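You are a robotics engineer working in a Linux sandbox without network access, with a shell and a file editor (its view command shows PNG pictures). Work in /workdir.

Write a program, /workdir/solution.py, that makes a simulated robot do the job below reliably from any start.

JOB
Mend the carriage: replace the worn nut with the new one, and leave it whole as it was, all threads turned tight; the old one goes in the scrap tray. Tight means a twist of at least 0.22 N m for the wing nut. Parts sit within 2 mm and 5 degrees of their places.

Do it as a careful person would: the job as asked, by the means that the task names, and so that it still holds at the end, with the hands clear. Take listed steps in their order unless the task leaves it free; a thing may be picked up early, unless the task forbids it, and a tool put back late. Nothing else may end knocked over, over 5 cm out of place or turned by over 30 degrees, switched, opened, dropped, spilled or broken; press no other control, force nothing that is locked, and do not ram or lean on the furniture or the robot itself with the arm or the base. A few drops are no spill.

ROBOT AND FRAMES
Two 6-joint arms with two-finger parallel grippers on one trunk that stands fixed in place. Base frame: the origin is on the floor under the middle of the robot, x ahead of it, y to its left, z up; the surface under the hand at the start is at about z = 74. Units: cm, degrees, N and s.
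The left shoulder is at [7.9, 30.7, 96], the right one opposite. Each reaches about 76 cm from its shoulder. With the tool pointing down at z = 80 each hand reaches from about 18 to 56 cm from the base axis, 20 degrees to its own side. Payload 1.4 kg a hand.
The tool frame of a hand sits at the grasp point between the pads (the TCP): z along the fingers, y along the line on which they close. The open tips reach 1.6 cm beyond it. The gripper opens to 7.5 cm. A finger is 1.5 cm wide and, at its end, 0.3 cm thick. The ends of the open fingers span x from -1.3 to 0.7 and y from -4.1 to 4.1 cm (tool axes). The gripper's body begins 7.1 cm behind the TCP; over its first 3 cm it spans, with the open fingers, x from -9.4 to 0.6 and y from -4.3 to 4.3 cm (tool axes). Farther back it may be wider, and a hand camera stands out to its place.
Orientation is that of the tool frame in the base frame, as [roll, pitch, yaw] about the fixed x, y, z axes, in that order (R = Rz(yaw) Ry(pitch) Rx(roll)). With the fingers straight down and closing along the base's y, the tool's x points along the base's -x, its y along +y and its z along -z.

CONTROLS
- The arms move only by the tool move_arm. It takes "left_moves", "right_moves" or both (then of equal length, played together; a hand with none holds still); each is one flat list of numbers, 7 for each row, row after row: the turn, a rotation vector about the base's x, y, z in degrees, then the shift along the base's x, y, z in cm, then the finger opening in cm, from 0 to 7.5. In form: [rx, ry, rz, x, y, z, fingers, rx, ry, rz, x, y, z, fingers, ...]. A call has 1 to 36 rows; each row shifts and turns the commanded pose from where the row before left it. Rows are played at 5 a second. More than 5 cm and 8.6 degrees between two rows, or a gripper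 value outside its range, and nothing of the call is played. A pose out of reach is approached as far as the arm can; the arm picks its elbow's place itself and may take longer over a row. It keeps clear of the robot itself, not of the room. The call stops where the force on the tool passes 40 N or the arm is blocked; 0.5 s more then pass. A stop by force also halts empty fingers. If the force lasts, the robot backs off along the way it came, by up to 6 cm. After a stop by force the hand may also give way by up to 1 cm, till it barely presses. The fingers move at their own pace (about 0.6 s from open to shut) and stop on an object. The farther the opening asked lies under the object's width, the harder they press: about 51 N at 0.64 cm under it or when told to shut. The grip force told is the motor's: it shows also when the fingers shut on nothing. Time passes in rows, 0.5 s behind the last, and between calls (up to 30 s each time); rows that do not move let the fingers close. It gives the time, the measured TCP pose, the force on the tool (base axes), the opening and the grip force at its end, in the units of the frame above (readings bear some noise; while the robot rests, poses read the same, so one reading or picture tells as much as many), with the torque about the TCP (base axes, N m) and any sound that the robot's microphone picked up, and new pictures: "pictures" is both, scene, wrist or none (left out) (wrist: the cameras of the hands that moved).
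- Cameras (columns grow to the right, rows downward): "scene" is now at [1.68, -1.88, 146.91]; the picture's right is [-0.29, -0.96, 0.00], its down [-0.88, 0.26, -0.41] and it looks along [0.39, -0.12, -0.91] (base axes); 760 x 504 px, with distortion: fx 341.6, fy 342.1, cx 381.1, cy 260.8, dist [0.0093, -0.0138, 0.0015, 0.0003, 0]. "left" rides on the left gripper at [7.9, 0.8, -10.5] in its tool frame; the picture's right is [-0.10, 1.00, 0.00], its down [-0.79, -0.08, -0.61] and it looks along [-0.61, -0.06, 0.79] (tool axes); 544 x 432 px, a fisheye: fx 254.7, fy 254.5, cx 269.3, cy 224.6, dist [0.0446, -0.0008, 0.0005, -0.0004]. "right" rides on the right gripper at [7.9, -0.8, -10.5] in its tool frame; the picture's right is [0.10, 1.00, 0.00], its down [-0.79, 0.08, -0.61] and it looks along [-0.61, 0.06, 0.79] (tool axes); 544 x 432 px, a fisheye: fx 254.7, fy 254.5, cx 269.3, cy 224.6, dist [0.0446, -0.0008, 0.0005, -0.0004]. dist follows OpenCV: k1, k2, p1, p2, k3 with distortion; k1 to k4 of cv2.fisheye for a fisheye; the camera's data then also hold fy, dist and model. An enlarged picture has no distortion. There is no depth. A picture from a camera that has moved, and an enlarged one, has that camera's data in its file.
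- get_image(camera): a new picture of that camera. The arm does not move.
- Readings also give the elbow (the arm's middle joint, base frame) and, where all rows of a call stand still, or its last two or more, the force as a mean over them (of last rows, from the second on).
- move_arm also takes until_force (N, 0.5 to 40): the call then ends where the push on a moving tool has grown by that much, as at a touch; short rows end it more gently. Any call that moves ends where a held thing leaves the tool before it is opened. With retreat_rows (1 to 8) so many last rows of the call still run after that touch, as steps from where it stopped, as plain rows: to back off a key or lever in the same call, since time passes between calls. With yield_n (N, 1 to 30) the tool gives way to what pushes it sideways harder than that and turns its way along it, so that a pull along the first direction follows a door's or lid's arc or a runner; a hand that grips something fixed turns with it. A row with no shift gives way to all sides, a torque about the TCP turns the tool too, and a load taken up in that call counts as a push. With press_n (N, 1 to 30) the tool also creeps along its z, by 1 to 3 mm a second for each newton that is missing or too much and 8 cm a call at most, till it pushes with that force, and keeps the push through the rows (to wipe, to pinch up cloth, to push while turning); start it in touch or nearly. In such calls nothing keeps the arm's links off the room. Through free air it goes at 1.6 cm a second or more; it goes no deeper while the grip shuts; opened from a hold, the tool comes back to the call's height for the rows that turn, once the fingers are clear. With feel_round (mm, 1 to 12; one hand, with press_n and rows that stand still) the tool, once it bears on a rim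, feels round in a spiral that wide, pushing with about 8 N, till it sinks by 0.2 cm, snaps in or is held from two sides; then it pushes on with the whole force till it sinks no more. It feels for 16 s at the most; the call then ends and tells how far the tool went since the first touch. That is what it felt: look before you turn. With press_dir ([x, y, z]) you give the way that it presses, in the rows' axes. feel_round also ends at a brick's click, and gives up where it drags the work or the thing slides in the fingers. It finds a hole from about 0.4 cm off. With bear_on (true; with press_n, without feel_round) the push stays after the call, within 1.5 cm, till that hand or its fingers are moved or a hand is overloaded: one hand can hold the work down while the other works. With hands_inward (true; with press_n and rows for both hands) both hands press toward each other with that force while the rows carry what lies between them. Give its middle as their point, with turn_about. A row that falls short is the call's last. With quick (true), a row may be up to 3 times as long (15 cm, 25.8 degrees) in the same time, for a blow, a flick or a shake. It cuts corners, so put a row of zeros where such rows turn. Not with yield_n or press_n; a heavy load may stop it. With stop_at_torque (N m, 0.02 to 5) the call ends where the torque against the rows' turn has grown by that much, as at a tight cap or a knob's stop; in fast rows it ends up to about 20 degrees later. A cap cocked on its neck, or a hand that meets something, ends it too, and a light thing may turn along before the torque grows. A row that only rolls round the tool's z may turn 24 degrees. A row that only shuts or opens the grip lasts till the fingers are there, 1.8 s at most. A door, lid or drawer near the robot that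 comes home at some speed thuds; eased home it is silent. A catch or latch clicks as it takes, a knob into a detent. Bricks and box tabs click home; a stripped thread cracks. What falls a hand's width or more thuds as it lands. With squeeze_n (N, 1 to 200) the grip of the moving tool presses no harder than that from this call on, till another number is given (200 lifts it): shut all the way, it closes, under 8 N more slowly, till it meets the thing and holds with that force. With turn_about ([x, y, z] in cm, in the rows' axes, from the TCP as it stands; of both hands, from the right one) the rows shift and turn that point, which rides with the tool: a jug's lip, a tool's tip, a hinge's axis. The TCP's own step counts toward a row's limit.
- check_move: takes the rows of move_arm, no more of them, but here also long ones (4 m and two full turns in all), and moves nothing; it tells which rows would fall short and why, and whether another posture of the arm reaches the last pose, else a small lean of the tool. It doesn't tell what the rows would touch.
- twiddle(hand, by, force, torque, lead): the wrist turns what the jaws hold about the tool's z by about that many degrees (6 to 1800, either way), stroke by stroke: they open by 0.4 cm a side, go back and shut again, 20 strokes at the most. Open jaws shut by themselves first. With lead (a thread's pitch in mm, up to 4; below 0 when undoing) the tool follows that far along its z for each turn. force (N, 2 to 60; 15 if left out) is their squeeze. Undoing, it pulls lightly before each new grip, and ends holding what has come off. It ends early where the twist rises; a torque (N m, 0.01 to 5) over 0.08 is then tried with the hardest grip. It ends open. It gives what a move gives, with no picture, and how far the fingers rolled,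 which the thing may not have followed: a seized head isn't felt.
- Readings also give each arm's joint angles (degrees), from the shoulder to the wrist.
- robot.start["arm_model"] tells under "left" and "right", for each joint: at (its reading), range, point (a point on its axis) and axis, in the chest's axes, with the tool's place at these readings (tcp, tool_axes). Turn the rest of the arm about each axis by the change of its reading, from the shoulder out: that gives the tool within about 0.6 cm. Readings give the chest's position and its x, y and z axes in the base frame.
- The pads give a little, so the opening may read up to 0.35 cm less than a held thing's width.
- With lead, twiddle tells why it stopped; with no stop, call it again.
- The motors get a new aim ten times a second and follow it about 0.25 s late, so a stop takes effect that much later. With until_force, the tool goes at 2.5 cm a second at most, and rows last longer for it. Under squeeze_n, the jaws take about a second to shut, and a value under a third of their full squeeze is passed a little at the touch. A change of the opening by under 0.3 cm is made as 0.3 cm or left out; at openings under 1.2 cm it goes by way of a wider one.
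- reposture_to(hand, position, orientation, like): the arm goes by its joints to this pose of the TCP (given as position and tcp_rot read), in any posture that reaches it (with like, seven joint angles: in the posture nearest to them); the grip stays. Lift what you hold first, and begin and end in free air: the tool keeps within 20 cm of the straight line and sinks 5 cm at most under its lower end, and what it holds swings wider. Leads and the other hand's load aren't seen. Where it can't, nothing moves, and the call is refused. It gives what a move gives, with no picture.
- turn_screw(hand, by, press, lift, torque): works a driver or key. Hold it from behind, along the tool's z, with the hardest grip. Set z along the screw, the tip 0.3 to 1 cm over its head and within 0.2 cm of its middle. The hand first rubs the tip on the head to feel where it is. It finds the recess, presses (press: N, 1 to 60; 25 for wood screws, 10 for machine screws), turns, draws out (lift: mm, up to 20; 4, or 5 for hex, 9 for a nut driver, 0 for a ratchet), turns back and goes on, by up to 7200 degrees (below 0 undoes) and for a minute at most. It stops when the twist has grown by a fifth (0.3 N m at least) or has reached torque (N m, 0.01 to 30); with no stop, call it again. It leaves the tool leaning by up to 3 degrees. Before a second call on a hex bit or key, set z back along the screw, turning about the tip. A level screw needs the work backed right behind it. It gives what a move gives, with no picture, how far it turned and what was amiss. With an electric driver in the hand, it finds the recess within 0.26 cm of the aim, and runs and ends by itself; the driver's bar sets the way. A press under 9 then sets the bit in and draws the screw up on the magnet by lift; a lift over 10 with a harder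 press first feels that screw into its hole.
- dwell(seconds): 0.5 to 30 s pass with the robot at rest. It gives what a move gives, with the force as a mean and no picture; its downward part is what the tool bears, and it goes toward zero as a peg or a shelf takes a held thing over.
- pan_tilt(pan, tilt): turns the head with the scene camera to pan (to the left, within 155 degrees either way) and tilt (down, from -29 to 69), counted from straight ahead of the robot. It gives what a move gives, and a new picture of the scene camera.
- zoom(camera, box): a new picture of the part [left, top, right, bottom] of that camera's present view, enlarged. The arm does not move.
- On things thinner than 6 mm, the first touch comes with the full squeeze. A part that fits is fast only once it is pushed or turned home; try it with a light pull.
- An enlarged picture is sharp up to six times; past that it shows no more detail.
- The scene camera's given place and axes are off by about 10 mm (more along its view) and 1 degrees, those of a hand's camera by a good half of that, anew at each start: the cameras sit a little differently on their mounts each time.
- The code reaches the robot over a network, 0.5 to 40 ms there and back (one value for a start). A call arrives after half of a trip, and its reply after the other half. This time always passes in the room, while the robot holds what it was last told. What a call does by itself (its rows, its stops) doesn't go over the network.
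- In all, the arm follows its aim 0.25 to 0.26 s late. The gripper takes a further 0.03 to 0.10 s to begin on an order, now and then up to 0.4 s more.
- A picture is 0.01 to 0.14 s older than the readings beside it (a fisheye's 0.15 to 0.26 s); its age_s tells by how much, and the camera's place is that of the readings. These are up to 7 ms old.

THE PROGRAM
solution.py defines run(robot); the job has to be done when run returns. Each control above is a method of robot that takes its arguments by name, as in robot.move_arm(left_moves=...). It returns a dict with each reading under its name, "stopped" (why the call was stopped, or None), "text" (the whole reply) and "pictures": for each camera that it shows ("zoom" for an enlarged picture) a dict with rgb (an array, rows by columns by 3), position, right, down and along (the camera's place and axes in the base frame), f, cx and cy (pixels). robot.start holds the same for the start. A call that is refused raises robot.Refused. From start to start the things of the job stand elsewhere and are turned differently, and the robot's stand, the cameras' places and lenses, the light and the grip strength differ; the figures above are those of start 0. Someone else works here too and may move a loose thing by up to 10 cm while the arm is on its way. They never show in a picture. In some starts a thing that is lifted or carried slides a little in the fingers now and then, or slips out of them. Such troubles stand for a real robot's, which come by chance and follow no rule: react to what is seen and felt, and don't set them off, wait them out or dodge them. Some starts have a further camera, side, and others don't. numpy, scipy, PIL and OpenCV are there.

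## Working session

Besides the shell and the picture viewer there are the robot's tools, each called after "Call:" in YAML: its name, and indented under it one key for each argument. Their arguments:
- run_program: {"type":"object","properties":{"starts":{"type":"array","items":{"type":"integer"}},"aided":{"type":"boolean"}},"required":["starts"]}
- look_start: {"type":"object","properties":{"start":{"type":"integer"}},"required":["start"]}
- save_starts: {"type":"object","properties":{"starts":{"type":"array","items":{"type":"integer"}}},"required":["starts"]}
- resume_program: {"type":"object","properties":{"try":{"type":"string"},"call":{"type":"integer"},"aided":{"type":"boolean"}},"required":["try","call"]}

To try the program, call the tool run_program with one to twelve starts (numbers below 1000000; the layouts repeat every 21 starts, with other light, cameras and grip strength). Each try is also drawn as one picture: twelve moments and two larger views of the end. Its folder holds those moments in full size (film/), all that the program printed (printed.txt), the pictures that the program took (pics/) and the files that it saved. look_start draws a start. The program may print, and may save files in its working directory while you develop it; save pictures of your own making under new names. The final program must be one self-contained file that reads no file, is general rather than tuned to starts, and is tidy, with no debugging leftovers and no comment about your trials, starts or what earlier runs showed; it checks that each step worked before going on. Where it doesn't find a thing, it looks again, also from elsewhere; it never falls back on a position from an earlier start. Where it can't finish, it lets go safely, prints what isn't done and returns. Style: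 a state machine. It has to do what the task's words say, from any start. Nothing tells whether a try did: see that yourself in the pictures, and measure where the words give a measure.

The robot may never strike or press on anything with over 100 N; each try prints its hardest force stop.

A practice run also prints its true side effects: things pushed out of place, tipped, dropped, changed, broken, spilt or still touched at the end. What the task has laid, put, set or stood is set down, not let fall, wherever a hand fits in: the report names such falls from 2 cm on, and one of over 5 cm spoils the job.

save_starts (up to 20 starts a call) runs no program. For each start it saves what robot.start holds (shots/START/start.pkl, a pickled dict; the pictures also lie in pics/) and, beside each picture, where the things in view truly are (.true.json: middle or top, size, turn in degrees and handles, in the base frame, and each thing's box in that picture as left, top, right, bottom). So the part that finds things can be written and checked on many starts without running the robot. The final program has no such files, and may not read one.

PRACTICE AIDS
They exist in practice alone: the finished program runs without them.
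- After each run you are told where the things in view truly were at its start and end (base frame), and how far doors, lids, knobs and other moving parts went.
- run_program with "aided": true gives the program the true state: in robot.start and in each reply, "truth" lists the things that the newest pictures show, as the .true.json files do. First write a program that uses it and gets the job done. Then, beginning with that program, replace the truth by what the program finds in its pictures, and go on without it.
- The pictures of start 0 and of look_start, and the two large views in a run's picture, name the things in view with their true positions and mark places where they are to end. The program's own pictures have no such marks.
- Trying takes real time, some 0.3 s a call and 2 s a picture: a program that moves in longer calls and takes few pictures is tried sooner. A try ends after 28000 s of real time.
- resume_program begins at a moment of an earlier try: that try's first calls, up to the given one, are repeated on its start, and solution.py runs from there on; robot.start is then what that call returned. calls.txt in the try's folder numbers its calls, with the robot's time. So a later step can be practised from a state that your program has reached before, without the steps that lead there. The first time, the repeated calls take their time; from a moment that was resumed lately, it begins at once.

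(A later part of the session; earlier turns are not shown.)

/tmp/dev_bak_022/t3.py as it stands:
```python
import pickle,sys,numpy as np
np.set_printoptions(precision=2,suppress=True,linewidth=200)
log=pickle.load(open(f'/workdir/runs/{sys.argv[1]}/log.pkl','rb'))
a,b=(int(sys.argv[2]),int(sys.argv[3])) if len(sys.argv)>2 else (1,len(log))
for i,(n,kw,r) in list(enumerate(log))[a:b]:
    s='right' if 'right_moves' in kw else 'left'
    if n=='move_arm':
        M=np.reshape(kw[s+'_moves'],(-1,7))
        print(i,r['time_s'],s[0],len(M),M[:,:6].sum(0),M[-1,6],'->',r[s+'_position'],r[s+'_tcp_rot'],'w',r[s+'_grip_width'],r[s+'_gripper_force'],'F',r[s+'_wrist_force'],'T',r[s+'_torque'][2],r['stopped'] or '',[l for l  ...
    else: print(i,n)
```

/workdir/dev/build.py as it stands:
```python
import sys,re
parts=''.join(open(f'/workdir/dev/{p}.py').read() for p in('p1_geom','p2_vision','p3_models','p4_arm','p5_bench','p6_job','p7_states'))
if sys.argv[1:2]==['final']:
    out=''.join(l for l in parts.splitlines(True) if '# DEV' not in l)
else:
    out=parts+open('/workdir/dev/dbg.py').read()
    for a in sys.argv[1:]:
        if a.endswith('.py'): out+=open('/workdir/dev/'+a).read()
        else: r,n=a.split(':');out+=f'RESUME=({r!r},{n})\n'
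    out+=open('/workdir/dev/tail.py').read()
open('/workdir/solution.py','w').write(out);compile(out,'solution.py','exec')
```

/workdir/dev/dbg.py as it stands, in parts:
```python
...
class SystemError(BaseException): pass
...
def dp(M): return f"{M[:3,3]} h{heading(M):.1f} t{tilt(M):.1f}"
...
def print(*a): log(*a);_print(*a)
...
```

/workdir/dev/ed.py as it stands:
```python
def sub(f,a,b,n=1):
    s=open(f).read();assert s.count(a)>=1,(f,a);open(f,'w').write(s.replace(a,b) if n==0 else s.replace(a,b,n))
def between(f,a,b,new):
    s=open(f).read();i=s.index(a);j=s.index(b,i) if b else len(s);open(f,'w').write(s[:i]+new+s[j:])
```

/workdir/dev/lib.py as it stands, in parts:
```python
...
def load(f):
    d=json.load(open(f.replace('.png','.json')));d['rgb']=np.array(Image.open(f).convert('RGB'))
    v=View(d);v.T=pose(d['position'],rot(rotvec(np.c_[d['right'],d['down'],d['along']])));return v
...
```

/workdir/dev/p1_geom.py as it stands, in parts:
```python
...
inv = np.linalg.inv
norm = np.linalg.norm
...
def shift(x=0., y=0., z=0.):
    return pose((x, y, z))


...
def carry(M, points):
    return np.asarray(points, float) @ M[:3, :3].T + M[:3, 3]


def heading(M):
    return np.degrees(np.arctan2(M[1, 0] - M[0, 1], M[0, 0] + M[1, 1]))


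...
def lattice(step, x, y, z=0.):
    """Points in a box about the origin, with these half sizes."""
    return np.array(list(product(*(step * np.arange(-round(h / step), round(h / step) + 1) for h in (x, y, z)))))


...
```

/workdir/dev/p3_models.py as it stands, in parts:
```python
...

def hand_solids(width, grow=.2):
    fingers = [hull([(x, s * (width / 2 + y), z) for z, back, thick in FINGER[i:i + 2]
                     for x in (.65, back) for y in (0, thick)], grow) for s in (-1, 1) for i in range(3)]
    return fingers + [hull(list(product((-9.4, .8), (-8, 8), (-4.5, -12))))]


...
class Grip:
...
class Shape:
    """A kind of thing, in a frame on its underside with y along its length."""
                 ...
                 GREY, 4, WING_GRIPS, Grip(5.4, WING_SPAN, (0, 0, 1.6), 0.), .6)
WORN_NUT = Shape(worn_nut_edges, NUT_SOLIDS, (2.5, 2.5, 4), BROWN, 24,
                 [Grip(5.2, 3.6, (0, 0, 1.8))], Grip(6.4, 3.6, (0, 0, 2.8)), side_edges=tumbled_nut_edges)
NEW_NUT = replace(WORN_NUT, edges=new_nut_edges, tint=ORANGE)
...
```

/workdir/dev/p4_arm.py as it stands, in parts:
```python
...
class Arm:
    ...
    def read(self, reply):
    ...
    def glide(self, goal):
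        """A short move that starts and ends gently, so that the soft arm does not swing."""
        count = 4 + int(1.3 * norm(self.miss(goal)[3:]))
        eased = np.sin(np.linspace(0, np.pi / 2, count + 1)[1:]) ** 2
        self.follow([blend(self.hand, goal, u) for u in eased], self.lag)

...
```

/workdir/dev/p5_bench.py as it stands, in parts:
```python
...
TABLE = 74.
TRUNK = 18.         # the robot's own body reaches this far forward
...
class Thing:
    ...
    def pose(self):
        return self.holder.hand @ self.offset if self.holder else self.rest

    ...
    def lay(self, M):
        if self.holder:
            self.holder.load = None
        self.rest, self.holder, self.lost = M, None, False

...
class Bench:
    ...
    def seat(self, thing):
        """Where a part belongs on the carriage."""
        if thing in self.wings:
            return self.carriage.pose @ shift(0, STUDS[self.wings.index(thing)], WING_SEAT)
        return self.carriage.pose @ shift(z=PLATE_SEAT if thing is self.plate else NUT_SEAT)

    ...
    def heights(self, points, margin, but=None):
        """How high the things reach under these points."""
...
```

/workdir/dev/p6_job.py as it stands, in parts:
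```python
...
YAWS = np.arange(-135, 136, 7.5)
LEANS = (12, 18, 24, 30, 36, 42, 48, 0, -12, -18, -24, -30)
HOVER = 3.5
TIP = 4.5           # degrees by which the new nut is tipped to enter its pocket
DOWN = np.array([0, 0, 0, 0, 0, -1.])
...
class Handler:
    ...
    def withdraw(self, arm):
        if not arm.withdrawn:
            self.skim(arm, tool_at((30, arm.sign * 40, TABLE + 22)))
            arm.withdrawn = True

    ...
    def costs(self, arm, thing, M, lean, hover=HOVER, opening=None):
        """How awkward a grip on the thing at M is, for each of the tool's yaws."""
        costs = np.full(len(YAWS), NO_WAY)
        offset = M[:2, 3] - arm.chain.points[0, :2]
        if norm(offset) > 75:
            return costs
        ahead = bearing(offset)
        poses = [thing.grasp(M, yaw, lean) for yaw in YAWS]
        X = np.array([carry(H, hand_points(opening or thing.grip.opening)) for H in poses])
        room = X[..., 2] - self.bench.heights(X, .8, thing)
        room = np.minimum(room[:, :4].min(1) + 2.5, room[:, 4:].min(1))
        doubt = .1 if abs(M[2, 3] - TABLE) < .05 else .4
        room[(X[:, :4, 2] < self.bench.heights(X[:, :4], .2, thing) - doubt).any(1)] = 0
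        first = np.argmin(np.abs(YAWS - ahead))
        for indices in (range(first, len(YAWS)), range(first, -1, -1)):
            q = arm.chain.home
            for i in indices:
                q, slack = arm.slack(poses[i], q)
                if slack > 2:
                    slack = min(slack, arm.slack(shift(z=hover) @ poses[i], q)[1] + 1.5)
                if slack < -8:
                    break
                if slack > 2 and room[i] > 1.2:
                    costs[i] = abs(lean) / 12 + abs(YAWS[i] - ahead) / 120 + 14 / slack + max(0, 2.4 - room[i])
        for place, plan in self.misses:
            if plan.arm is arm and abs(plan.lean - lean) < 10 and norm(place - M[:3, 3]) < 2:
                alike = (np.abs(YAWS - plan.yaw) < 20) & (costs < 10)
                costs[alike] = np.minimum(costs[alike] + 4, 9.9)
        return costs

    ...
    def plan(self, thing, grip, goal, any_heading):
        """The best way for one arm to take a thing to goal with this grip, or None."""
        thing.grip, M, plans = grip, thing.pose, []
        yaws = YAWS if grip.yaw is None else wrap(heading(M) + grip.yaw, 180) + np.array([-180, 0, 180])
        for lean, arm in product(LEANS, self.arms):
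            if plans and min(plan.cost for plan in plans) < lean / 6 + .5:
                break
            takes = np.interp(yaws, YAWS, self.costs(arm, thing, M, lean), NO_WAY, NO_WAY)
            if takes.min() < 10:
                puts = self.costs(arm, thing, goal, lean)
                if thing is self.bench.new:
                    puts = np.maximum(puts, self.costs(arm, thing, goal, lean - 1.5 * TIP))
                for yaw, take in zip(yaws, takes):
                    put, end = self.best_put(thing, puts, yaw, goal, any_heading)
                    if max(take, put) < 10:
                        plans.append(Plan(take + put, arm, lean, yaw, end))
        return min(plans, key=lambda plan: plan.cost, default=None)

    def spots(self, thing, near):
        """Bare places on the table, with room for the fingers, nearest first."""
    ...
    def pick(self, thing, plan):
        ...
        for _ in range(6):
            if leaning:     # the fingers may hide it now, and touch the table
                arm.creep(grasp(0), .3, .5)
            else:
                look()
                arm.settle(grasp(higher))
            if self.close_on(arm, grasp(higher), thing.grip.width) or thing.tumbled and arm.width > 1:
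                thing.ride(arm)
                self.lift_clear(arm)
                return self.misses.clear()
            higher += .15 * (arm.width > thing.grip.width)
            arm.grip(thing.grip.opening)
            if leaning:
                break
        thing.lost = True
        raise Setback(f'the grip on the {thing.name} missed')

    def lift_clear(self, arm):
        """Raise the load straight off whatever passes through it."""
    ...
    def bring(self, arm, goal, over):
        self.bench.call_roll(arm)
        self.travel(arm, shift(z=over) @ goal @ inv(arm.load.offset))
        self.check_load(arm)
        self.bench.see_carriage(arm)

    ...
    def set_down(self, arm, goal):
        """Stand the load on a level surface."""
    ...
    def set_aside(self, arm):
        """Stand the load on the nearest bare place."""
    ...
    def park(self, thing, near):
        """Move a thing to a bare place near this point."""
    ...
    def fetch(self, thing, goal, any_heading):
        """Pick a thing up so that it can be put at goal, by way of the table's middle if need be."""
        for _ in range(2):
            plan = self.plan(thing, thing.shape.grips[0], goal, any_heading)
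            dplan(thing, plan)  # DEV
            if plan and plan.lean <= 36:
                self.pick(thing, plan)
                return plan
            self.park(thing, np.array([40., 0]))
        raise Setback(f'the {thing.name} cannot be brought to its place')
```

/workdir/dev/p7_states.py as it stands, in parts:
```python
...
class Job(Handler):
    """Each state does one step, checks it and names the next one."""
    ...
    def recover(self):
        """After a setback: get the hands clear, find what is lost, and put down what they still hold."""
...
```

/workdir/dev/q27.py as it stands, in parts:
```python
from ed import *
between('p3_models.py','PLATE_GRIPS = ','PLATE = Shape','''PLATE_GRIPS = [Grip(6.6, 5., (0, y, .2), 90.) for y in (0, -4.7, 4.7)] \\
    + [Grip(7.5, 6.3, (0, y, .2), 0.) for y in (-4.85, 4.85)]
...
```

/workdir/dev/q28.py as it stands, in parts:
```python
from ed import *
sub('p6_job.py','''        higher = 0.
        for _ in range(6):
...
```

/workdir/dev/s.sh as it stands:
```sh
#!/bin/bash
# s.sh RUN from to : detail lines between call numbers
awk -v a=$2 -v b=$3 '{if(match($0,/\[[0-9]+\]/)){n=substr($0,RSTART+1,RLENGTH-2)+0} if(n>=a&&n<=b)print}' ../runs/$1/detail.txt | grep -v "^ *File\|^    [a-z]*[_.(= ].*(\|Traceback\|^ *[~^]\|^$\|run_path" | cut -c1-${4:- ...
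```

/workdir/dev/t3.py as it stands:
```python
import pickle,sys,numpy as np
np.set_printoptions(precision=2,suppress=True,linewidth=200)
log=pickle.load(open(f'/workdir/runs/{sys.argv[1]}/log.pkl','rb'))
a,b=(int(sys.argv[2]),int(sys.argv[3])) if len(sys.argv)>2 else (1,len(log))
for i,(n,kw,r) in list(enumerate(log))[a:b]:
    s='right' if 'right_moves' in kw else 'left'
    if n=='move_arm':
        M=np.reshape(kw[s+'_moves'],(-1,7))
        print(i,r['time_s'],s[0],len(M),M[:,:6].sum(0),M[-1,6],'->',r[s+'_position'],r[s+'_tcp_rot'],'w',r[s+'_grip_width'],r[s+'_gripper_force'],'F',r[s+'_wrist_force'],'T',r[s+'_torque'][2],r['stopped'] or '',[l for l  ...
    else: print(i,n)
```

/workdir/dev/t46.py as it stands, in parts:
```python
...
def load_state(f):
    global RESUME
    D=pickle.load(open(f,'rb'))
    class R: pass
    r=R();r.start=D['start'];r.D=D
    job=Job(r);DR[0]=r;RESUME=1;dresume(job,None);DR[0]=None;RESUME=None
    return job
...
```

```bash
cd /workdir/dev; cat > q29.py <<'E'
from ed import *
sub('p6_job.py',"HOVER = 3.5\n","FAR_LEANS = (54, 60)    # a last resort for a thing at the end of the arm's reach\nHOVER = 3.5\n")
sub('p6_job.py',"for lean, arm in product(LEANS, self.arms):\n            if plans and min(plan.cost for plan in plans) < lean / 6 + .5:\n",
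 "for lean, arm in product(LEANS + FAR_LEANS, self.arms):\n            if plans and (lean in FAR_LEANS or min(plan.cost for plan in plans) < lean / 6 + .5):\n")
sub('p6_job.py',"        first = np.argmin(np.abs(YAWS - ahead))\n","        room[[norm(carry(H, WRIST)[:2]) < TRUNK + 4 for H in poses]] = 0\n        first = np.argmin(np.abs(YAWS - ahead))\n")
sub('p3_models.py',"\n\n\ndef hand_solids","\nWRIST = (0, 0, -18)\n\n\ndef hand_solids")
sub('p3_models.py',"""                 [Grip(5.2, 3.6, (0, 0, 1.8))], Grip(6.4, 3.6, (0, 0, 2.8)), side_edges=tumbled_nut_edges)""",
"""                 NUT_GRIPS, Grip(6.4, 3.6, (0, 0, 2.8)), side_edges=tumbled_nut_edges)""")
sub('p3_models.py',"WORN_NUT = Shape(","NUT_GRIPS = [Grip(5.2, 3.6, (0, 0, 1.8)), Grip(5.2, 3.6, (0, 0, 2.9))]\nWORN_NUT = Shape(")
E
python3 q29.py; diff bak/067/p6_job.py p6_job.py; diff bak/067/p3_models.py p3_models.py
cat > t50.py <<'E'
import sys
sys.argv=sys.argv[:1];__name__='x'
exec(open('t46.py').read())
fails=pickle.load(open('/tmp/fails_new.pkl','rb'))+[('/workdir/runs/069_start443/state_424.pkl',4,None)]
for f,i,M in fails:
    job=load_state(f);b=job.bench;w=b.things[i]
    if M is not None: w.lay(M)
    t=time.time();res=None
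    for grip, spot in product(w.shape.grips, job.spots(w, np.array([40.,0]))):
        p=job.plan(w,grip,spot,True)
        if p: res=(grip.middle[2],round(p.cost,1),p.arm.side,p.lean,p.yaw,p.goal[:2,3],round(heading(p.goal@inv(w.pose))));break
    print(w.pose[:2,3].round(1),res,round(time.time()-t,1),flush=True)
E
timeout 550 python3 t50.py
```

```text
6a7
> FAR_LEANS = (54, 60)    # a last resort for a thing at the end of the arm's reach
83a85
>         room[[norm(carry(H, WRIST)[:2]) < TRUNK + 4 for H in poses]] = 0
113,114c115,116
<         for lean, arm in product(LEANS, self.arms):
<             if plans and min(plan.cost for plan in plans) < lean / 6 + .5:
---
>         for lean, arm in product(LEANS + FAR_LEANS, self.arms):
>             if plans and (lean in FAR_LEANS or min(plan.cost for plan in plans) < lean / 6 + .5):
17a18
> WRIST = (0, 0, -18)
167a169
> NUT_GRIPS = [Grip(5.2, 3.6, (0, 0, 1.8)), Grip(5.2, 3.6, (0, 0, 2.9))]
169c171
<                  [Grip(5.2, 3.6, (0, 0, 1.8))], Grip(6.4, 3.6, (0, 0, 2.8)), side_edges=tumbled_nut_edges)
---
>                  NUT_GRIPS, Grip(6.4, 3.6, (0, 0, 2.8)), side_edges=tumbled_nut_edges)
[70.6  4. ] (2.9, np.float64(13.9), 'right', 60, np.float64(30.0), array([36.5,  7.5]), 15) 5.7
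[68.8  8.4] (1.8, np.float64(11.6), 'left', 54, np.float64(-22.5), array([36.5,  7.5]), -7) 0.6
[71.   0.1] (1.8, np.float64(14.0), 'right', 54, np.float64(22.5), array([36.5,  7.5]), 23) 0.6
[70.8  0.9] (2.9, np.float64(13.3), 'right', 60, np.float64(22.5), array([36.5,  7.5]), 22) 5.7
[68.3  9. ] (1.8, np.float64(11.3), 'left', 54, np.float64(-22.5), array([36.5,  7.5]), -7) 0.6
[68.9  0.9] (1.8, np.float64(11.2), 'right', 54, np.float64(30.0), array([36.5,  7.5]), 15) 0.6
[70.3 -2.4] (1.8, np.float64(11.2), 'right', 54, np.float64(22.5), array([36.5,  7.5]), 23) 0.6
[68.   6.1] (1.8, np.float64(11.7), 'left', 54, np.float64(-22.5), array([36.5,  7.5]), -7) 0.6
[69.4  2.4] (1.8, np.float64(11.9), 'right', 54, np.float64(22.5), array([36.5,  7.5]), 23) 0.6
[68.9  6.6] (1.8, np.float64(13.7), 'left', 54, np.float64(-22.5), array([36.5,  7.5]), -8) 0.6
[68.   6.4] (1.8, np.float64(11.6), 'left', 54, np.float64(-22.5), array([36.5,  7.5]), -7) 0.6
[69.3  2.6] (1.8, np.float64(12.0), 'right', 54, np.float64(22.5), array([36.5,  7.5]), 23) 0.6
[74.1 14.4] (1.8, np.float64(11.9), 'left', 54, np.float64(-37.5), array([29.,  0.]), -15) 0.4
[72.7 12.1] (1.8, np.float64(11.9), 'left', 54, np.float64(-45.0), array([29.,  0.]), -7) 0.5
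```

```bash
cd /workdir/dev; cat > q30.py <<'E'
from ed import *
sub('p6_job.py','''        """Pick a thing up so that it can be put at goal, by way of the table's middle if need be."""
        for _ in range(2):
''','''        """Pick a thing up so that it can be put at goal; if need be, first bring it nearer or to the table's middle."""
        for _ in range(3):
''')
sub('p6_job.py',"            self.park(thing, np.array([40., 0]))\n","            self.park(thing, thing.pose[:3, 3] if thing.pose[0, 3] > FAR else np.array([40., 0]))\n")
sub('p6_job.py',"FAR_LEANS = (54, 60)    # a last resort for a thing at the end of the arm's reach\n","FAR, FAR_LEANS = 66, (54, 60)   # a thing this far ahead may take these leans, as a last resort\n")
E
python3 q30.py; python3 build.py 069_start443:424; ./s.sh 069_start443 420 470 | head -40
```

```text
  [422] l carriage 303 0.98 off [ 0.06  0.29 -0.09 -0.11  0.09 -0.29]
  [424] l new nut 109 0.98 [22.84 16.38  0.19] h-91.1 t0.2  []
STATE seat_new_nut call 424 t 646.4 cpu 25
PLAN new nut None
seat_new_nut: the new nut cannot be reached
  TB park < fetch < put_on_seat < seat_new_nut < run
  at call 424
STATE seat_new_nut call 425 t 651.5 cpu 29
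PLAN new nut None
seat_new_nut: the new nut cannot be reached
  TB park < fetch < put_on_seat < seat_new_nut < run
  at call 425
STATE seat_new_nut call 426 t 655.9 cpu 32
PLAN new nut None
seat_new_nut: the new nut cannot be reached
  TB park < fetch < put_on_seat < seat_new_nut < run
  at call 426
STATE seat_new_nut call 427 t 660.5 cpu 36
PLAN new nut None
seat_new_nut: the new nut cannot be reached
  TB park < fetch < put_on_seat < seat_new_nut < run
  at call 427
STATE seat_new_nut call 428 t 665.2 cpu 40
PLAN new nut None
seat_new_nut: the new nut cannot be reached
  TB park < fetch < put_on_seat < seat_new_nut < run
  at call 428
STATE seat_new_nut call 429 t 669.8 cpu 44
PLAN new nut None
seat_new_nut: the new nut cannot be reached
  TB park < fetch < put_on_seat < seat_new_nut < run
  at call 429
STATE seat_new_nut call 430 t 674.4 cpu 48
PLAN new nut None
seat_new_nut: the new nut cannot be reached
  TB park < fetch < put_on_seat < seat_new_nut < run
  at call 430
STATE seat_new_nut call 431 t 679.0 cpu 52
PLAN new nut None
seat_new_nut: the new nut cannot be reached
```

Call:
resume_program:
  try: "069_start443"
  call: 424

```text
start 443: the program ran to its end; ended at 1484 s after 610 calls; force stops 1, the hardest at 40 N; side effects: none; picture: runs/072_start443/film.png
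truly, at the start (base frame, cm): new nut middle [63.4, 18.4, 76.0], turned -161.0 degrees; keeper plate middle [48.5, -3.0, 78.4], turned -90.0 degrees; wing nut middle [48.5, 3.4, 79.9], turned -90.0 degrees; wing nut middle [48.5, -9.4, 79.9], turned -90.0 degrees; worn nut middle [48.5, -3.0, 79.2], turned -90.0 degrees; scrap tray top [51.0, -39.0, 74.4], turned -93.0 degrees; scrap tray middle [51.0, -39.0, 75.4], turned -93.0 degrees
truly, at the end (base frame, cm): new nut middle [48.5, -3.1, 79.2], turned 90.0 degrees; keeper plate middle [48.5, -3.0, 78.4], turned -90.0 degrees; wing nut middle [48.5, 3.4, 79.9], turned -51.0 degrees; wing nut middle [48.5, -9.4, 79.9], turned 159.0 degrees; worn nut middle [51.3, -39.2, 76.4], turned -133.0 degrees; scrap tray top [51.0, -39.0, 74.4], turned -93.0 degrees; scrap tray middle [51.0, -39.0, 75.4], turned -93.0 degrees
seat_new_nut: the left arm was stopped: stopped in row 24 (left hand): the force on the tool passed its limit at 40 N (the readings are from after the stop); the commanded pose is now the measured one
  at call 32
```

```bash
cd /workdir/dev; ./s.sh 072_start443 0 75 200; python3 t3.py 072_start443 1 40 | cut -c1-220
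```

```text
STATE seat_new_nut call 424 t 646.6 cpu 0
PLAN new nut None
  [4] l new nut 96 0.88 [23.26 16.35  0.15] h-90.9 t0.2  []
  [7] l new nut 79 0.89 [23.28 16.28 -0.03] h-92.7 t0.6  []
  [17] l new nut 81 0.92 [23.48 16.2   0.01] h-97.8 t0.5  []
  [30] l new nut 66 0.97 [23.17 16.32  0.58] h-93.5 t1.8 held, slid [ 0.35 -0.38  4.24 -0.04 -0.05 -0.01] []
   # 32 stops so far: 1, the hardest at 40 N
   # 32 stopped in row 24 (left hand): the force on the tool passed its limit at 40 N (the readings are from after the stop); the commanded pose is now the measured one
seat_new_nut: the left arm was stopped: stopped in row 24 (left hand): the force on the tool passed its limit at 40 N (the readings are from after the stop); the commanded pose is now the measured one
  TB send < follow < glide < skim < travel < bring < park < fetch < put_on_seat < seat_new_nut < run
  at call 32
   # 33 stops so far: 1, the hardest at 40 N
  [35] l new nut 64 0.94 [20.63 16.98 11.49] h-89.6 t9.2 held, slid [-0.31  0.51  2.89 -0.01 -0.   -0.01] []
   # 37 stops so far: 1, the hardest at 40 N
   # 38 stops so far: 1, the hardest at 40 N
  [40] l new nut 65 0.96 [ 0.3  24.29  1.57] h-83.0 t0.5 held, slid [-0.11  0.09  0.22  0.01  0.   -0.  ] []
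  [40] INSERT new nut [ 0.53  0.02  0.28 -0.   -0.08  1.57] lag [-0.32 -0.21  1.34] F [0.2, -0.6, -2.7] []
   # 41 stops so far: 1, the hardest at 40 N
  [43] l new nut 67 0.99 [ 0.48 24.29  0.41] h-85.3 t0.6 held, slid [-0.05 -0.17 -1.98  0.02  0.01  0.  ] []
  [43] INSERT new nut [ 0.31 -0.48 -1.99  0.02  0.1   0.41] lag [-0.27 -0.18  1.44] F [-0.9, 0.4, -2.2] []
   # 44 stops so far: 1, the hardest at 40 N
   # 45 stops so far: 1, the hardest at 40 N
   # 46 stops so far: 1, the hardest at 40 N
  [48] l new nut 64 0.94 [ 1.03 24.21  0.31] h-84.3 t2.1 held, slid [ 0.07  0.21  0.49 -0.01 -0.01 -0.  ] []
   # 49 stops so far: 1, the hardest at 40 N
   # 50 stops so far: 1, the hardest at 40 N
   # 51 stops so far: 1, the hardest at 40 N
  [53] l new nut 103 0.94 [ 0.67 24.33  0.22] h-85.1 t0.1  []
STATE seat_new_nut call 477 t 709.2 cpu 3
PLAN new nut (5.67, 'left', 24, 38, '[50.26 -4.8  77.2 ] h-178.5 t0.0')
   # 54 stops so far: 1, the hardest at 40 N
   # 55 stops so far: 1, the hardest at 40 N
   # 56 stops so far: 1, the hardest at 40 N
  [58] l new nut 102 0.96 [ 0.85 24.49 -0.03] h-83.6 t0.3  []
   # 59 stops so far: 1, the hardest at 40 N
  [61] l new nut 103 0.96 [ 0.86 24.45  0.04] h-83.0 t0.2  []
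   # 62 stops so far: 1, the hardest at 40 N
   # 63 stops so far: 1, the hardest at 40 N
   # 64 stops so far: 1, the hardest at 40 N
   # 65 stops so far: 1, the hardest at 40 N
   # 66 stops so far: 1, the hardest at 40 N
   # 67 stops so far: 1, the hardest at 40 N
  [69] l new nut 71 0.95 [ 0.49 24.37  0.66] h-83.3 t1.1 held, slid [-0.07  0.18 -0.44  0.01 -0.07  0.01] []
   # 71 stops so far: 1, the hardest at 40 N
   # 72 stops so far: 1, the hardest at 40 N
   # 73 stops so far: 1, the hardest at 40 N
1 650.0 l 9 [-12.92 -27.63 -30.2   19.24  -4.17  -7.1 ] 5.2 -> [70.22, 14.1, 84.02] [175.9, 58.2, 131.7] w 5.19 0.0 F [-6.8, 0.7, 0.0] T 0.03  []
2 651.8 l 6 [ 0.2   0.13 -0.57 -0.09  0.09 -1.64] 5.2 -> [70.36, 14.09, 82.9] [175.6, 58.3, 131.0] w 5.19 0.0 F [0.7, 0.0, 0.6] T 0.0  []
3 dwell
4 zoom
5 655.2 l 8 [ 0.13  0.15 -0.15  0.19  0.12 -3.47] 5.2 -> [70.36, 14.14, 79.22] [176.1, 57.9, 131.1] w 5.19 0.0 F [2.5, 0.8, -0.3] T 0.03  []
6 dwell
7 zoom
8 657.8 l 4 [ 0.08 -0.17  0.22  0.24 -0.04 -0.19] 5.2 -> [70.69, 14.23, 78.98] [175.9, 58.1, 130.9] w 5.19 0.1 F [-6.6, 1.1, 1.8] T 0.01  []
9 659.1 l 4 [ 0.11  0.01  0.18 -0.03 -0.11  0.01] 5.2 -> [70.7, 14.19, 78.93] [175.4, 57.7, 130.9] w 5.19 0.1 F [4.7, -0.1, -0.3] T 0.0  []
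10 660.5 l 4 [-0.23 -0.03 -0.12 -0.04 -0.08  0.06] 5.2 -> [70.35, 14.11, 78.25] [176.6, 57.5, 131.9] w 5.19 0.1 F [1.2, -0.3, 0.1] T 0.0  []
11 661.8 l 4 [-0.04 -0.46 -0.11  0.24 -0.02  0.73] 5.2 -> [70.52, 14.16, 78.9] [176.1, 57.8, 131.4] w 5.19 0.1 F [0.3, -0.2, -1.4] T 0.01  []
12 663.1 l 4 [-0.01 -0.18 -0.05  0.11 -0.06  0.09] 5.2 -> [70.83, 14.11, 79.45] [175.5, 58.2, 130.9] w 5.19 0.1 F [-0.8, -0.8, 0.3] T 0.01  []
13 664.4 l 4 [ 0.06  0.17 -0.06 -0.14 -0.02 -0.46] 5.2 -> [70.88, 14.07, 79.44] [175.1, 58.3, 130.3] w 5.19 0.0 F [0.0, -0.3, 0.9] T 0.03  []
14 665.9 l 1 [0. 0. 0. 0. 0. 0.] 0.0 -> [70.91, 13.99, 79.35] [175.1, 58.5, 130.2] w 3.45 50.2 F [-1.3, 0.2, 0.5] T 0.02  []
15 666.8 l 1 [0. 0. 0. 0. 0. 0.] 5.2 -> [70.89, 13.97, 79.37] [175.3, 58.4, 130.3] w 5.16 0.0 F [-2.4, 0.9, 0.5] T 0.0  []
16 dwell
17 zoom
18 669.3 l 4 [ 0.14  0.37  0.26 -0.05  0.06 -0.37] 5.2 -> [70.66, 14.06, 78.7] [175.3, 57.8, 130.7] w 5.16 0.1 F [1.9, 0.5, -0.7] T 0.0  []
19 670.6 l 4 [-0.18  0.1  -0.02  0.13 -0.01  0.3 ] 5.2 -> [70.87, 14.05, 79.24] [175.1, 57.9, 130.6] w 5.16 0.0 F [-2.0, 0.9, 0.5] T -0.01  []
20 671.9 l 4 [-0.18  0.2  -0.07 -0.04 -0.01 -0.24] 5.2 -> [70.84, 14.05, 78.99] [175.9, 58.0, 131.0] w 5.16 0.0 F [-2.0, -0.1, 0.0] T 0.0  []
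21 672.9 l 1 [0. 0. 0. 0. 0. 0.] 0.0 -> [70.81, 14.05, 78.99] [176.0, 58.0, 130.9] w 3.45 50.3 F [-3.2, 0.5, 1.4] T 0.05  []
22 674.0 l 3 [-0.    0.   -0.   -0.01  0.    0.6 ] 0.0 -> [70.79, 14.03, 79.08] [176.0, 58.0, 130.9] w 3.45 50.1 F [4.1, -1.4, -1.1] T 0.01  []
23 675.2 l 3 [-0.   -0.    0.    0.    0.01  0.51] 0.0 -> [70.65, 13.94, 79.22] [176.1, 57.8, 130.9] w 3.45 50.2 F [10.2, -1.1, -4.1] T -0.04  []
24 676.3 l 3 [-0.07 -0.1   0.05  0.09  0.07  0.4 ] 0.0 -> [70.32, 14.2, 79.18] [177.6, 56.7, 132.3] w 3.45 50.0 F [-2.4, 1.1, -2.4] T -0.03  []
25 677.5 l 3 [-0.24 -0.79 -0.04  0.29 -0.09  0.43] 0.0 -> [70.31, 14.16, 79.23] [178.3, 56.6, 133.3] w 3.45 50.6 F [3.3, -0.4, -3.9] T -0.03  []
26 678.6 l 3 [-0.11 -0.8  -0.28  0.3  -0.07  0.42] 0.0 -> [70.49, 14.3, 79.26] [178.0, 56.5, 133.0] w 3.45 50.2 F [1.7, -0.2, -2.4] T 0.06  []
27 679.7 l 3 [-0.21 -0.4  -0.27  0.19 -0.15  0.41] 0.0 -> [70.51, 14.14, 79.26] [178.2, 56.3, 133.1] w 3.45 49.8 F [-2.7, -0.5, -2.2] T 0.01  []
28 681.0 l 3 [-0.24  0.   -0.24  0.18 -0.06  0.4 ] 0.0 -> [70.65, 14.19, 79.49] [178.7, 56.4, 133.3] w 3.45 50.2 F [-10.9, 1.0, -1.5] T 0.05  []
29 dwell
30 zoom
31 get_image
32 687.8 l 24 [-0.63 -1.49  0.65 -0.78  0.08 15.82] 0.0 -> [68.25, 14.67, 89.08] [-174.0, 49.4, 140.1] w 3.45 50.2 F [5.7, -0.4, -1.2] T -0.02 stopped in row 24 (left hand): the force on the tool passed its limit at 40 N
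33 689.0 l 3 [-0.   -0.    0.   -0.02  0.    0.6 ] 0.0 -> [68.49, 14.65, 90.46] [-175.2, 50.6, 139.2] w 3.45 50.1 F [-6.9, 0.5, -3.5] T -0.01  []
34 dwell
35 zoom
36 get_image
37 694.0 l 15 [ -1.17  -9.17   6.27 -20.54   7.42  -9.55] 0.0 -> [47.5, 21.89, 81.29] [176.8, 57.5, 138.9] w 3.45 49.9 F [3.8, -0.4, -4.1] T 0.03  []
38 695.6 l 5 [-0.32 -0.67  0.06  0.4   0.15 -1.17] 0.0 -> [47.77, 22.04, 80.3] [175.6, 58.7, 138.0] w 3.45 50.1 F [-0.3, 0.2, -2.1] T 0.01  []
39 dwell
```

View /workdir/runs/072_start443/film.png

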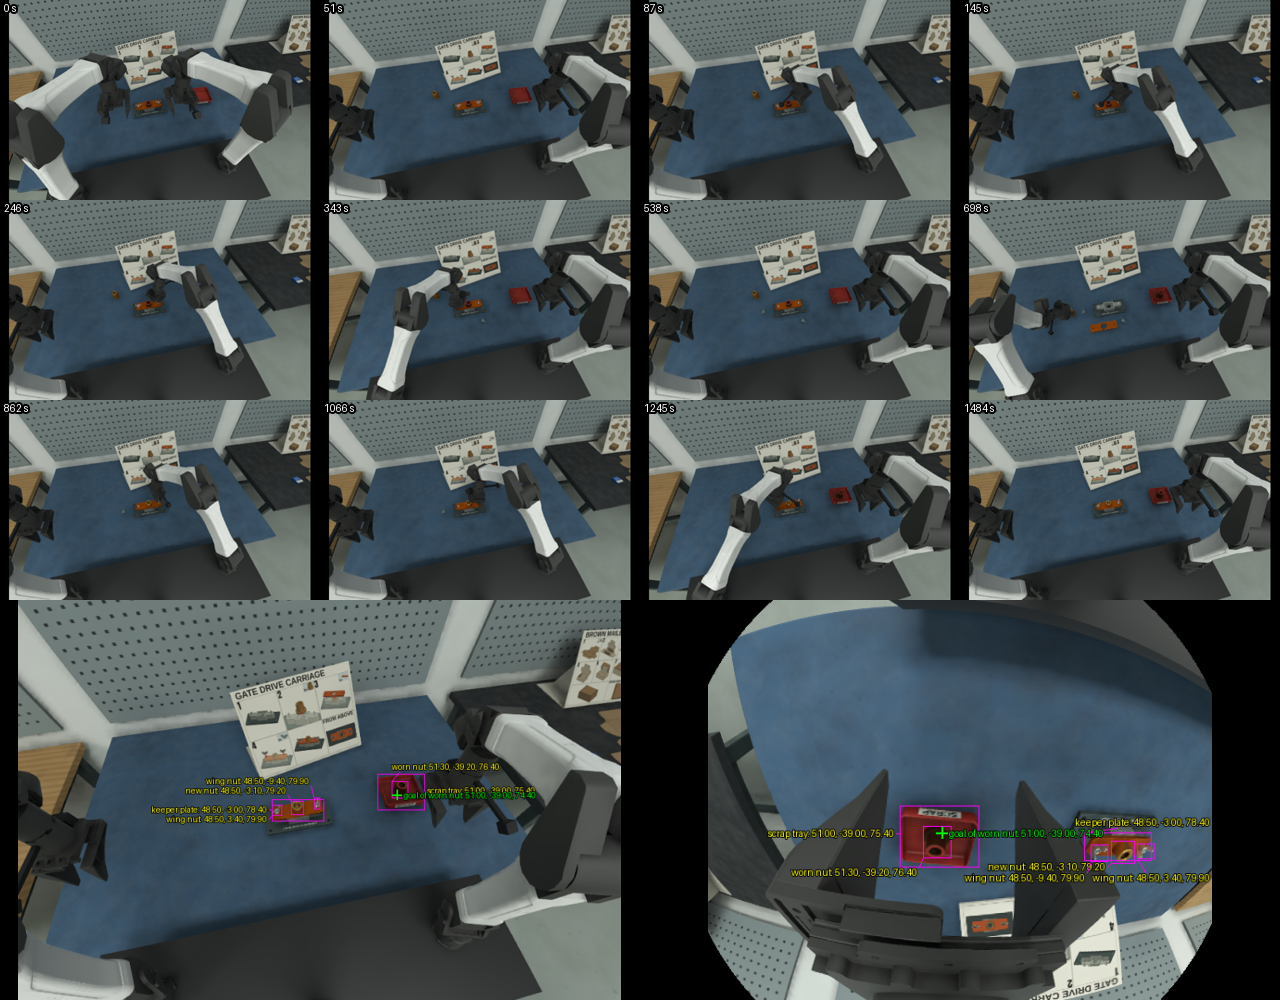

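```bash
cd /workdir/dev; cat > q31.py <<'E'
from ed import *
sub('p6_job.py','''                self.lift_clear(arm)
                return self.misses.clear()
''','''                self.lift_clear(arm)
                if start[0, 3] > FAR:   # the arm could not lift it high out there
                    arm.glide(arm.hand @ shift(z=-6))
                return self.misses.clear()
''')
E
python3 q31.py
cat > x15.py <<'E'

def _far(job):
    b=job.bench;rng=np.random.default_rng(int(time.time()*1000)%100000);nut=b.new
    for k in range(3):
        try:
            plan=None
            for _ in range(60):
                arm=job.arms[int(rng.integers(2))];r=rng.uniform(65,70);a=np.radians(rng.uniform(-30,30))
                p=arm.chain.points[0,:2]+r*np.array([np.cos(a),np.sin(a)])
                if p[0]<66.5 or p[0]>74 or not -8<p[1]<40: continue
                M=shift(*p,TABLE)
                if (b.heights(carry(M,lattice(.5,4.5,4.5)),0,nut)>TABLE+.1).any(): continue
                for grip in NUT_GRIPS:
                    plan=job.plan(nut,grip,M,True)
                    if plan: break
                if plan and plan.lean>=54: break
                plan=None
            if not plan: print('no far place');break
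            old=nut.pose
            job.pick(nut,plan);arm=plan.arm
            job.bring(arm,shift(-5)@plan.goal,2);arm.glide(shift(z=1.4)@plan.goal@inv(nut.offset))
            try: job.set_down(arm,plan.goal)
            except Setback as e: print('  placing:',e)
            job.withdraw(arm);far=nut.pose
            print('PLACED',dp(far),plan.lean,nut.grip.middle,DR[0].n)
            nut.lay(shift(-9)@far);nut.lost=True
        except Setback as e:
            print('  placing setback',e,DR[0].n)
        ok=False
        for attempt in range(5):
            try:
                job.recover()
                plan=job.fetch(nut,b.seat(nut),False)
                print('OK fetched',dp(nut.pose),DR[0].n);job.set_aside(plan.arm);ok=True;break
            except Setback as e: print('  setback',e,DR[0].n)
        if not ok: print('FAIL');break
    raise SystemError('stop')
Job.take_off_wing_nuts=_far
E
python3 build.py x15.py
```

```text
(no output)
```

Call:
run_program:
  starts: [210,212,215,214,225,219,227,229]

```text
start 210: the program ran to its end; ended at 447 s after 384 calls; force stops 0; side effects: none; picture: runs/073_start210/film.png
truly, at the start (base frame, cm): new nut middle [62.6, -0.2, 76.0], turned -75.0 degrees; keeper plate middle [48.5, -8.0, 78.4], turned -90.0 degrees; wing nut middle [48.5, -1.6, 79.9], turned -90.0 degrees; wing nut middle [48.5, -14.4, 79.9], turned -90.0 degrees; worn nut middle [48.5, -8.0, 79.2], turned -90.0 degrees; scrap tray top [51.0, -44.0, 74.4], turned -93.0 degrees; scrap tray middle [51.0, -44.0, 75.4], turned -93.0 degrees
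truly, at the end (base frame, cm): new nut middle [51.4, 8.5, 76.0], turned -51.0 degrees; keeper plate middle [48.5, -8.0, 78.4], turned -90.0 degrees; wing nut middle [48.5, -1.6, 79.9], turned -90.0 degrees; wing nut middle [48.5, -14.4, 79.9], turned -90.0 degrees; worn nut middle [48.5, -8.0, 79.2], turned -90.0 degrees; scrap tray top [51.0, -44.0, 74.4], turned -93.0 degrees; leaflet middle [85.5, -20.9, 87.3], turned -106.0 degrees
  placing setback the new nut did not come up with the hand 70
OK fetched [48.95 10.74 74.99] h16.0 t0.7 111
PLACED [71.49 19.91 74.  ] h39.0 t0.0 60 (0, 0, 2.9) 172
OK fetched [49.26 19.68 74.62] h40.3 t1.4 230
PLACED [69.05 -5.32 74.  ] h17.8 t0.0 54 (0, 0, 1.8) 295
OK fetched [49.68 10.92 74.64] h39.0 t0.6 362
STOPPED

start 212: the program ran to its end; ended at 50 s after 51 calls; force stops 0; side effects: none; picture: runs/073_start212/film.png
truly, at the start (base frame, cm): new nut middle [63.4, 18.3, 76.0], turned -161.0 degrees; keeper plate middle [48.5, -3.0, 78.4], turned -90.0 degrees; wing nut middle [48.5, 3.4, 79.9], turned -90.0 degrees; wing nut middle [48.5, -9.4, 79.9], turned -90.0 degrees; worn nut middle [48.5, -3.0, 79.2], turned -90.0 degrees; scrap tray top [51.0, -39.0, 74.4], turned -93.0 degrees; scrap tray middle [51.0, -39.0, 75.4], turned -93.0 degrees
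truly, at the end (base frame, cm): new nut middle [63.4, 18.3, 76.0], turned -161.0 degrees; keeper plate middle [48.5, -3.0, 78.4], turned -90.0 degrees; wing nut middle [48.5, 3.4, 79.9], turned -90.0 degrees; wing nut middle [48.5, -9.4, 79.9], turned -90.0 degrees; worn nut middle [48.5, -3.0, 79.2], turned -90.0 degrees; scrap tray top [51.0, -39.0, 74.4], turned -93.0 degrees; scrap tray middle [51.0, -39.0, 75.4], turned -93.0 degrees
no far place
STOPPED

start 215: the program ran to its end; ended at 48 s after 51 calls; force stops 0; side effects: none; picture: runs/073_start215/film.png
truly, at the start (base frame, cm): new nut middle [51.8, 33.1, 76.0], turned -32.0 degrees; keeper plate middle [48.5, 2.0, 78.4], turned -90.0 degrees; wing nut middle [48.5, 8.4, 79.9], turned -90.0 degrees; wing nut middle [48.5, -4.4, 79.9], turned -90.0 degrees; worn nut middle [48.5, 2.0, 79.2], turned -90.0 degrees; scrap tray top [51.0, -34.0, 74.4], turned -93.0 degrees; scrap tray middle [51.0, -34.0, 75.4], turned -93.0 degrees
truly, at the end (base frame, cm): new nut middle [51.8, 33.1, 76.0], turned -32.0 degrees; keeper plate middle [48.5, 2.0, 78.4], turned -90.0 degrees; wing nut middle [48.5, 8.4, 79.9], turned -90.0 degrees; wing nut middle [48.5, -4.4, 79.9], turned -90.0 degrees; worn nut middle [48.5, 2.0, 79.2], turned -90.0 degrees; scrap tray top [51.0, -34.0, 74.4], turned -93.0 degrees; scrap tray middle [51.0, -34.0, 75.4], turned -93.0 degrees; leaflet middle [73.9, 14.0, 87.3], turned -73.0 degrees
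no far place
STOPPED

start 214: the program ran to its end; ended at 136 s after 122 calls; force stops 0; side effects: none; picture: runs/073_start214/film.png
truly, at the start (base frame, cm): new nut middle [34.4, 23.9, 76.0], turned -9.0 degrees; keeper plate middle [48.5, 12.0, 78.4], turned -90.0 degrees; wing nut middle [48.5, 18.4, 79.9], turned -90.0 degrees; wing nut middle [48.5, 5.6, 79.9], turned -90.0 degrees; worn nut middle [48.5, 12.0, 79.2], turned -90.0 degrees; scrap tray top [51.0, -24.0, 74.4], turned -93.0 degrees; scrap tray middle [51.0, -24.0, 75.4], turned -93.0 degrees
truly, at the end (base frame, cm): new nut middle [32.5, 17.4, 76.0], turned -94.0 degrees; keeper plate middle [48.5, 12.0, 78.4], turned -90.0 degrees; wing nut middle [48.5, 18.4, 79.9], turned -90.0 degrees; wing nut middle [48.5, 5.6, 79.9], turned -90.0 degrees; worn nut middle [48.5, 12.0, 79.2], turned -90.0 degrees; scrap tray top [51.0, -24.0, 74.4], turned -93.0 degrees; scrap tray middle [51.0, -24.0, 75.4], turned -93.0 degrees; leaflet middle [70.8, 26.0, 87.3], turned -89.0 degrees
  placing setback the right arm was stopped: stopped in row 8 (right hand): the held thing left the tool; the commanded pose is now the measured one 75
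recover: the new nut slipped out of the fingers
OK fetched [33.39 20.35 75.02] h-108.4 t0.7 101
no far place
STOPPED

start 225: the program ran to its end; ended at 47 s after 49 calls; force stops 0; side effects: none; picture: runs/073_start225/film.png
truly, at the start (base frame, cm): new nut middle [39.9, 21.6, 76.0], turned 148.0 degrees; keeper plate middle [53.5, 7.0, 78.4], turned -90.0 degrees; wing nut middle [53.5, 13.4, 79.9], turned -90.0 degrees; wing nut middle [53.5, 0.6, 79.9], turned -90.0 degrees; worn nut middle [53.5, 7.0, 79.2], turned -90.0 degrees; scrap tray top [56.0, -29.0, 74.4], turned -93.0 degrees
truly, at the end (base frame, cm): new nut middle [39.9, 21.6, 76.0], turned 148.0 degrees; keeper plate middle [53.5, 7.0, 78.4], turned -90.0 degrees; wing nut middle [53.5, 13.4, 79.9], turned -90.0 degrees; wing nut middle [53.5, 0.6, 79.9], turned -90.0 degrees; worn nut middle [53.5, 7.0, 79.2], turned -90.0 degrees; scrap tray top [56.0, -29.0, 74.4], turned -93.0 degrees; scrap tray middle [56.0, -29.0, 75.4], turned -93.0 degrees
no far place
STOPPED

start 219: the program ran to its end; ended at 469 s after 386 calls; force stops 2, the hardest at 40 N; side effects: none; picture: runs/073_start219/film.png
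truly, at the start (base frame, cm): new nut middle [40.8, 19.6, 76.0], turned 40.0 degrees; keeper plate middle [53.5, 17.0, 78.4], turned -90.0 degrees; wing nut middle [53.5, 23.4, 79.9], turned -90.0 degrees; wing nut middle [53.5, 10.6, 79.9], turned -90.0 degrees; worn nut middle [53.5, 17.0, 79.2], turned -90.0 degrees; scrap tray top [56.0, -19.0, 74.4], turned -93.0 degrees; scrap tray middle [56.0, -19.0, 75.4], turned -93.0 degrees
truly, at the end (base frame, cm): new nut middle [48.4, 0.5, 76.0], turned 67.0 degrees; keeper plate middle [53.5, 17.0, 78.4], turned -90.0 degrees; wing nut middle [53.5, 23.4, 79.9], turned -90.0 degrees; wing nut middle [53.5, 10.6, 79.9], turned -90.0 degrees; worn nut middle [53.5, 17.0, 79.2], turned -90.0 degrees; scrap tray top [56.0, -19.0, 74.4], turned -93.0 degrees; scrap tray middle [56.0, -19.0, 75.4], turned -93.0 degrees
  placing setback the new nut is not where it was 54
OK fetched [37.9  13.91 74.84] h-50.2 t0.8 80
PLACED [69.58  6.54 74.  ] h-26.2 t0.0 54 (0, 0, 1.8) 137
OK fetched [50.4  -1.71 75.05] h-12.1 t0.3 203
PLACED [74.22 13.94 74.  ] h-20.2 t0.0 54 (0, 0, 1.8) 269
  setback the left arm was stopped: stopped in row 8 (left hand): the force on the tool passed its limit at 40 N (the readings are from after the stop); the commanded pose is now the measured one 281
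  setback the left arm was stopped: stopped in row 5 (left hand): the force on the tool passed its limit at 40 N (the readings are from after the stop); the commanded pose is now the measured one 284
  setback the new nut is not where it was 294
OK fetched [50.09 -1.53 74.58] h-21.9 t0.6 362
STOPPED

start 227: the program ran to its end; ended at 50 s after 51 calls; force stops 0; side effects: none; picture: runs/073_start227/film.png
truly, at the start (base frame, cm): new nut middle [53.1, 32.8, 76.0], turned 135.0 degrees; keeper plate middle [53.5, 12.0, 78.4], turned -90.0 degrees; wing nut middle [53.5, 18.4, 79.9], turned -90.0 degrees; wing nut middle [53.5, 5.6, 79.9], turned -90.0 degrees; worn nut middle [53.5, 12.0, 79.2], turned -90.0 degrees; scrap tray top [56.0, -24.0, 74.4], turned -93.0 degrees; scrap tray middle [56.0, -24.0, 75.4], turned -93.0 degrees
truly, at the end (base frame, cm): new nut middle [53.1, 32.8, 76.0], turned 135.0 degrees; keeper plate middle [53.5, 12.0, 78.4], turned -90.0 degrees; wing nut middle [53.5, 18.4, 79.9], turned -90.0 degrees; wing nut middle [53.5, 5.6, 79.9], turned -90.0 degrees; worn nut middle [53.5, 12.0, 79.2], turned -90.0 degrees; scrap tray top [56.0, -24.0, 74.4], turned -93.0 degrees; scrap tray middle [56.0, -24.0, 75.4], turned -93.0 degrees
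no far place
STOPPED

start 229: the program ran to its end; ended at 489 s after 431 calls; force stops 0; side effects: none; picture: runs/073_start229/film.png
truly, at the start (base frame, cm): new nut middle [61.3, 17.4, 76.0], turned 74.0 degrees; keeper plate middle [48.5, -3.0, 78.4], turned -90.0 degrees; wing nut middle [48.5, 3.4, 79.9], turned -90.0 degrees; wing nut middle [48.5, -9.4, 79.9], turned -90.0 degrees; worn nut middle [48.5, -3.0, 79.2], turned -90.0 degrees; scrap tray top [51.0, -39.0, 74.4], turned -93.0 degrees; scrap tray middle [51.0, -39.0, 75.4], turned -93.0 degrees
truly, at the end (base frame, cm): new nut middle [51.7, 31.5, 76.0], turned 136.0 degrees; keeper plate middle [48.5, -3.0, 78.4], turned -90.0 degrees; wing nut middle [48.5, 3.4, 79.9], turned -90.0 degrees; wing nut middle [48.5, -9.4, 79.9], turned -90.0 degrees; worn nut middle [48.5, -3.0, 79.2], turned -90.0 degrees; scrap tray top [51.0, -39.0, 74.4], turned -93.0 degrees; scrap tray middle [51.0, -39.0, 75.4], turned -93.0 degrees; leaflet middle [79.9, -3.6, 87.3], turned -88.0 degrees
PLACED [71.97 34.46 74.  ] h-2.8 t0.0 60 (0, 0, 2.9) 90
OK fetched [49.89 33.29 74.87] h-42.4 t0.5 157
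PLACED [72.39 33.79 74.  ] h16.5 t0.0 60 (0, 0, 2.9) 216
OK fetched [50.31 33.08 74.83] h16.9 t1.3 282
PLACED [70.98 37.6  74.  ] h46.8 t0.0 54 (0, 0, 1.8) 344
OK fetched [49.96 33.1  74.74] h47.0 t1.3 411
STOPPED
```

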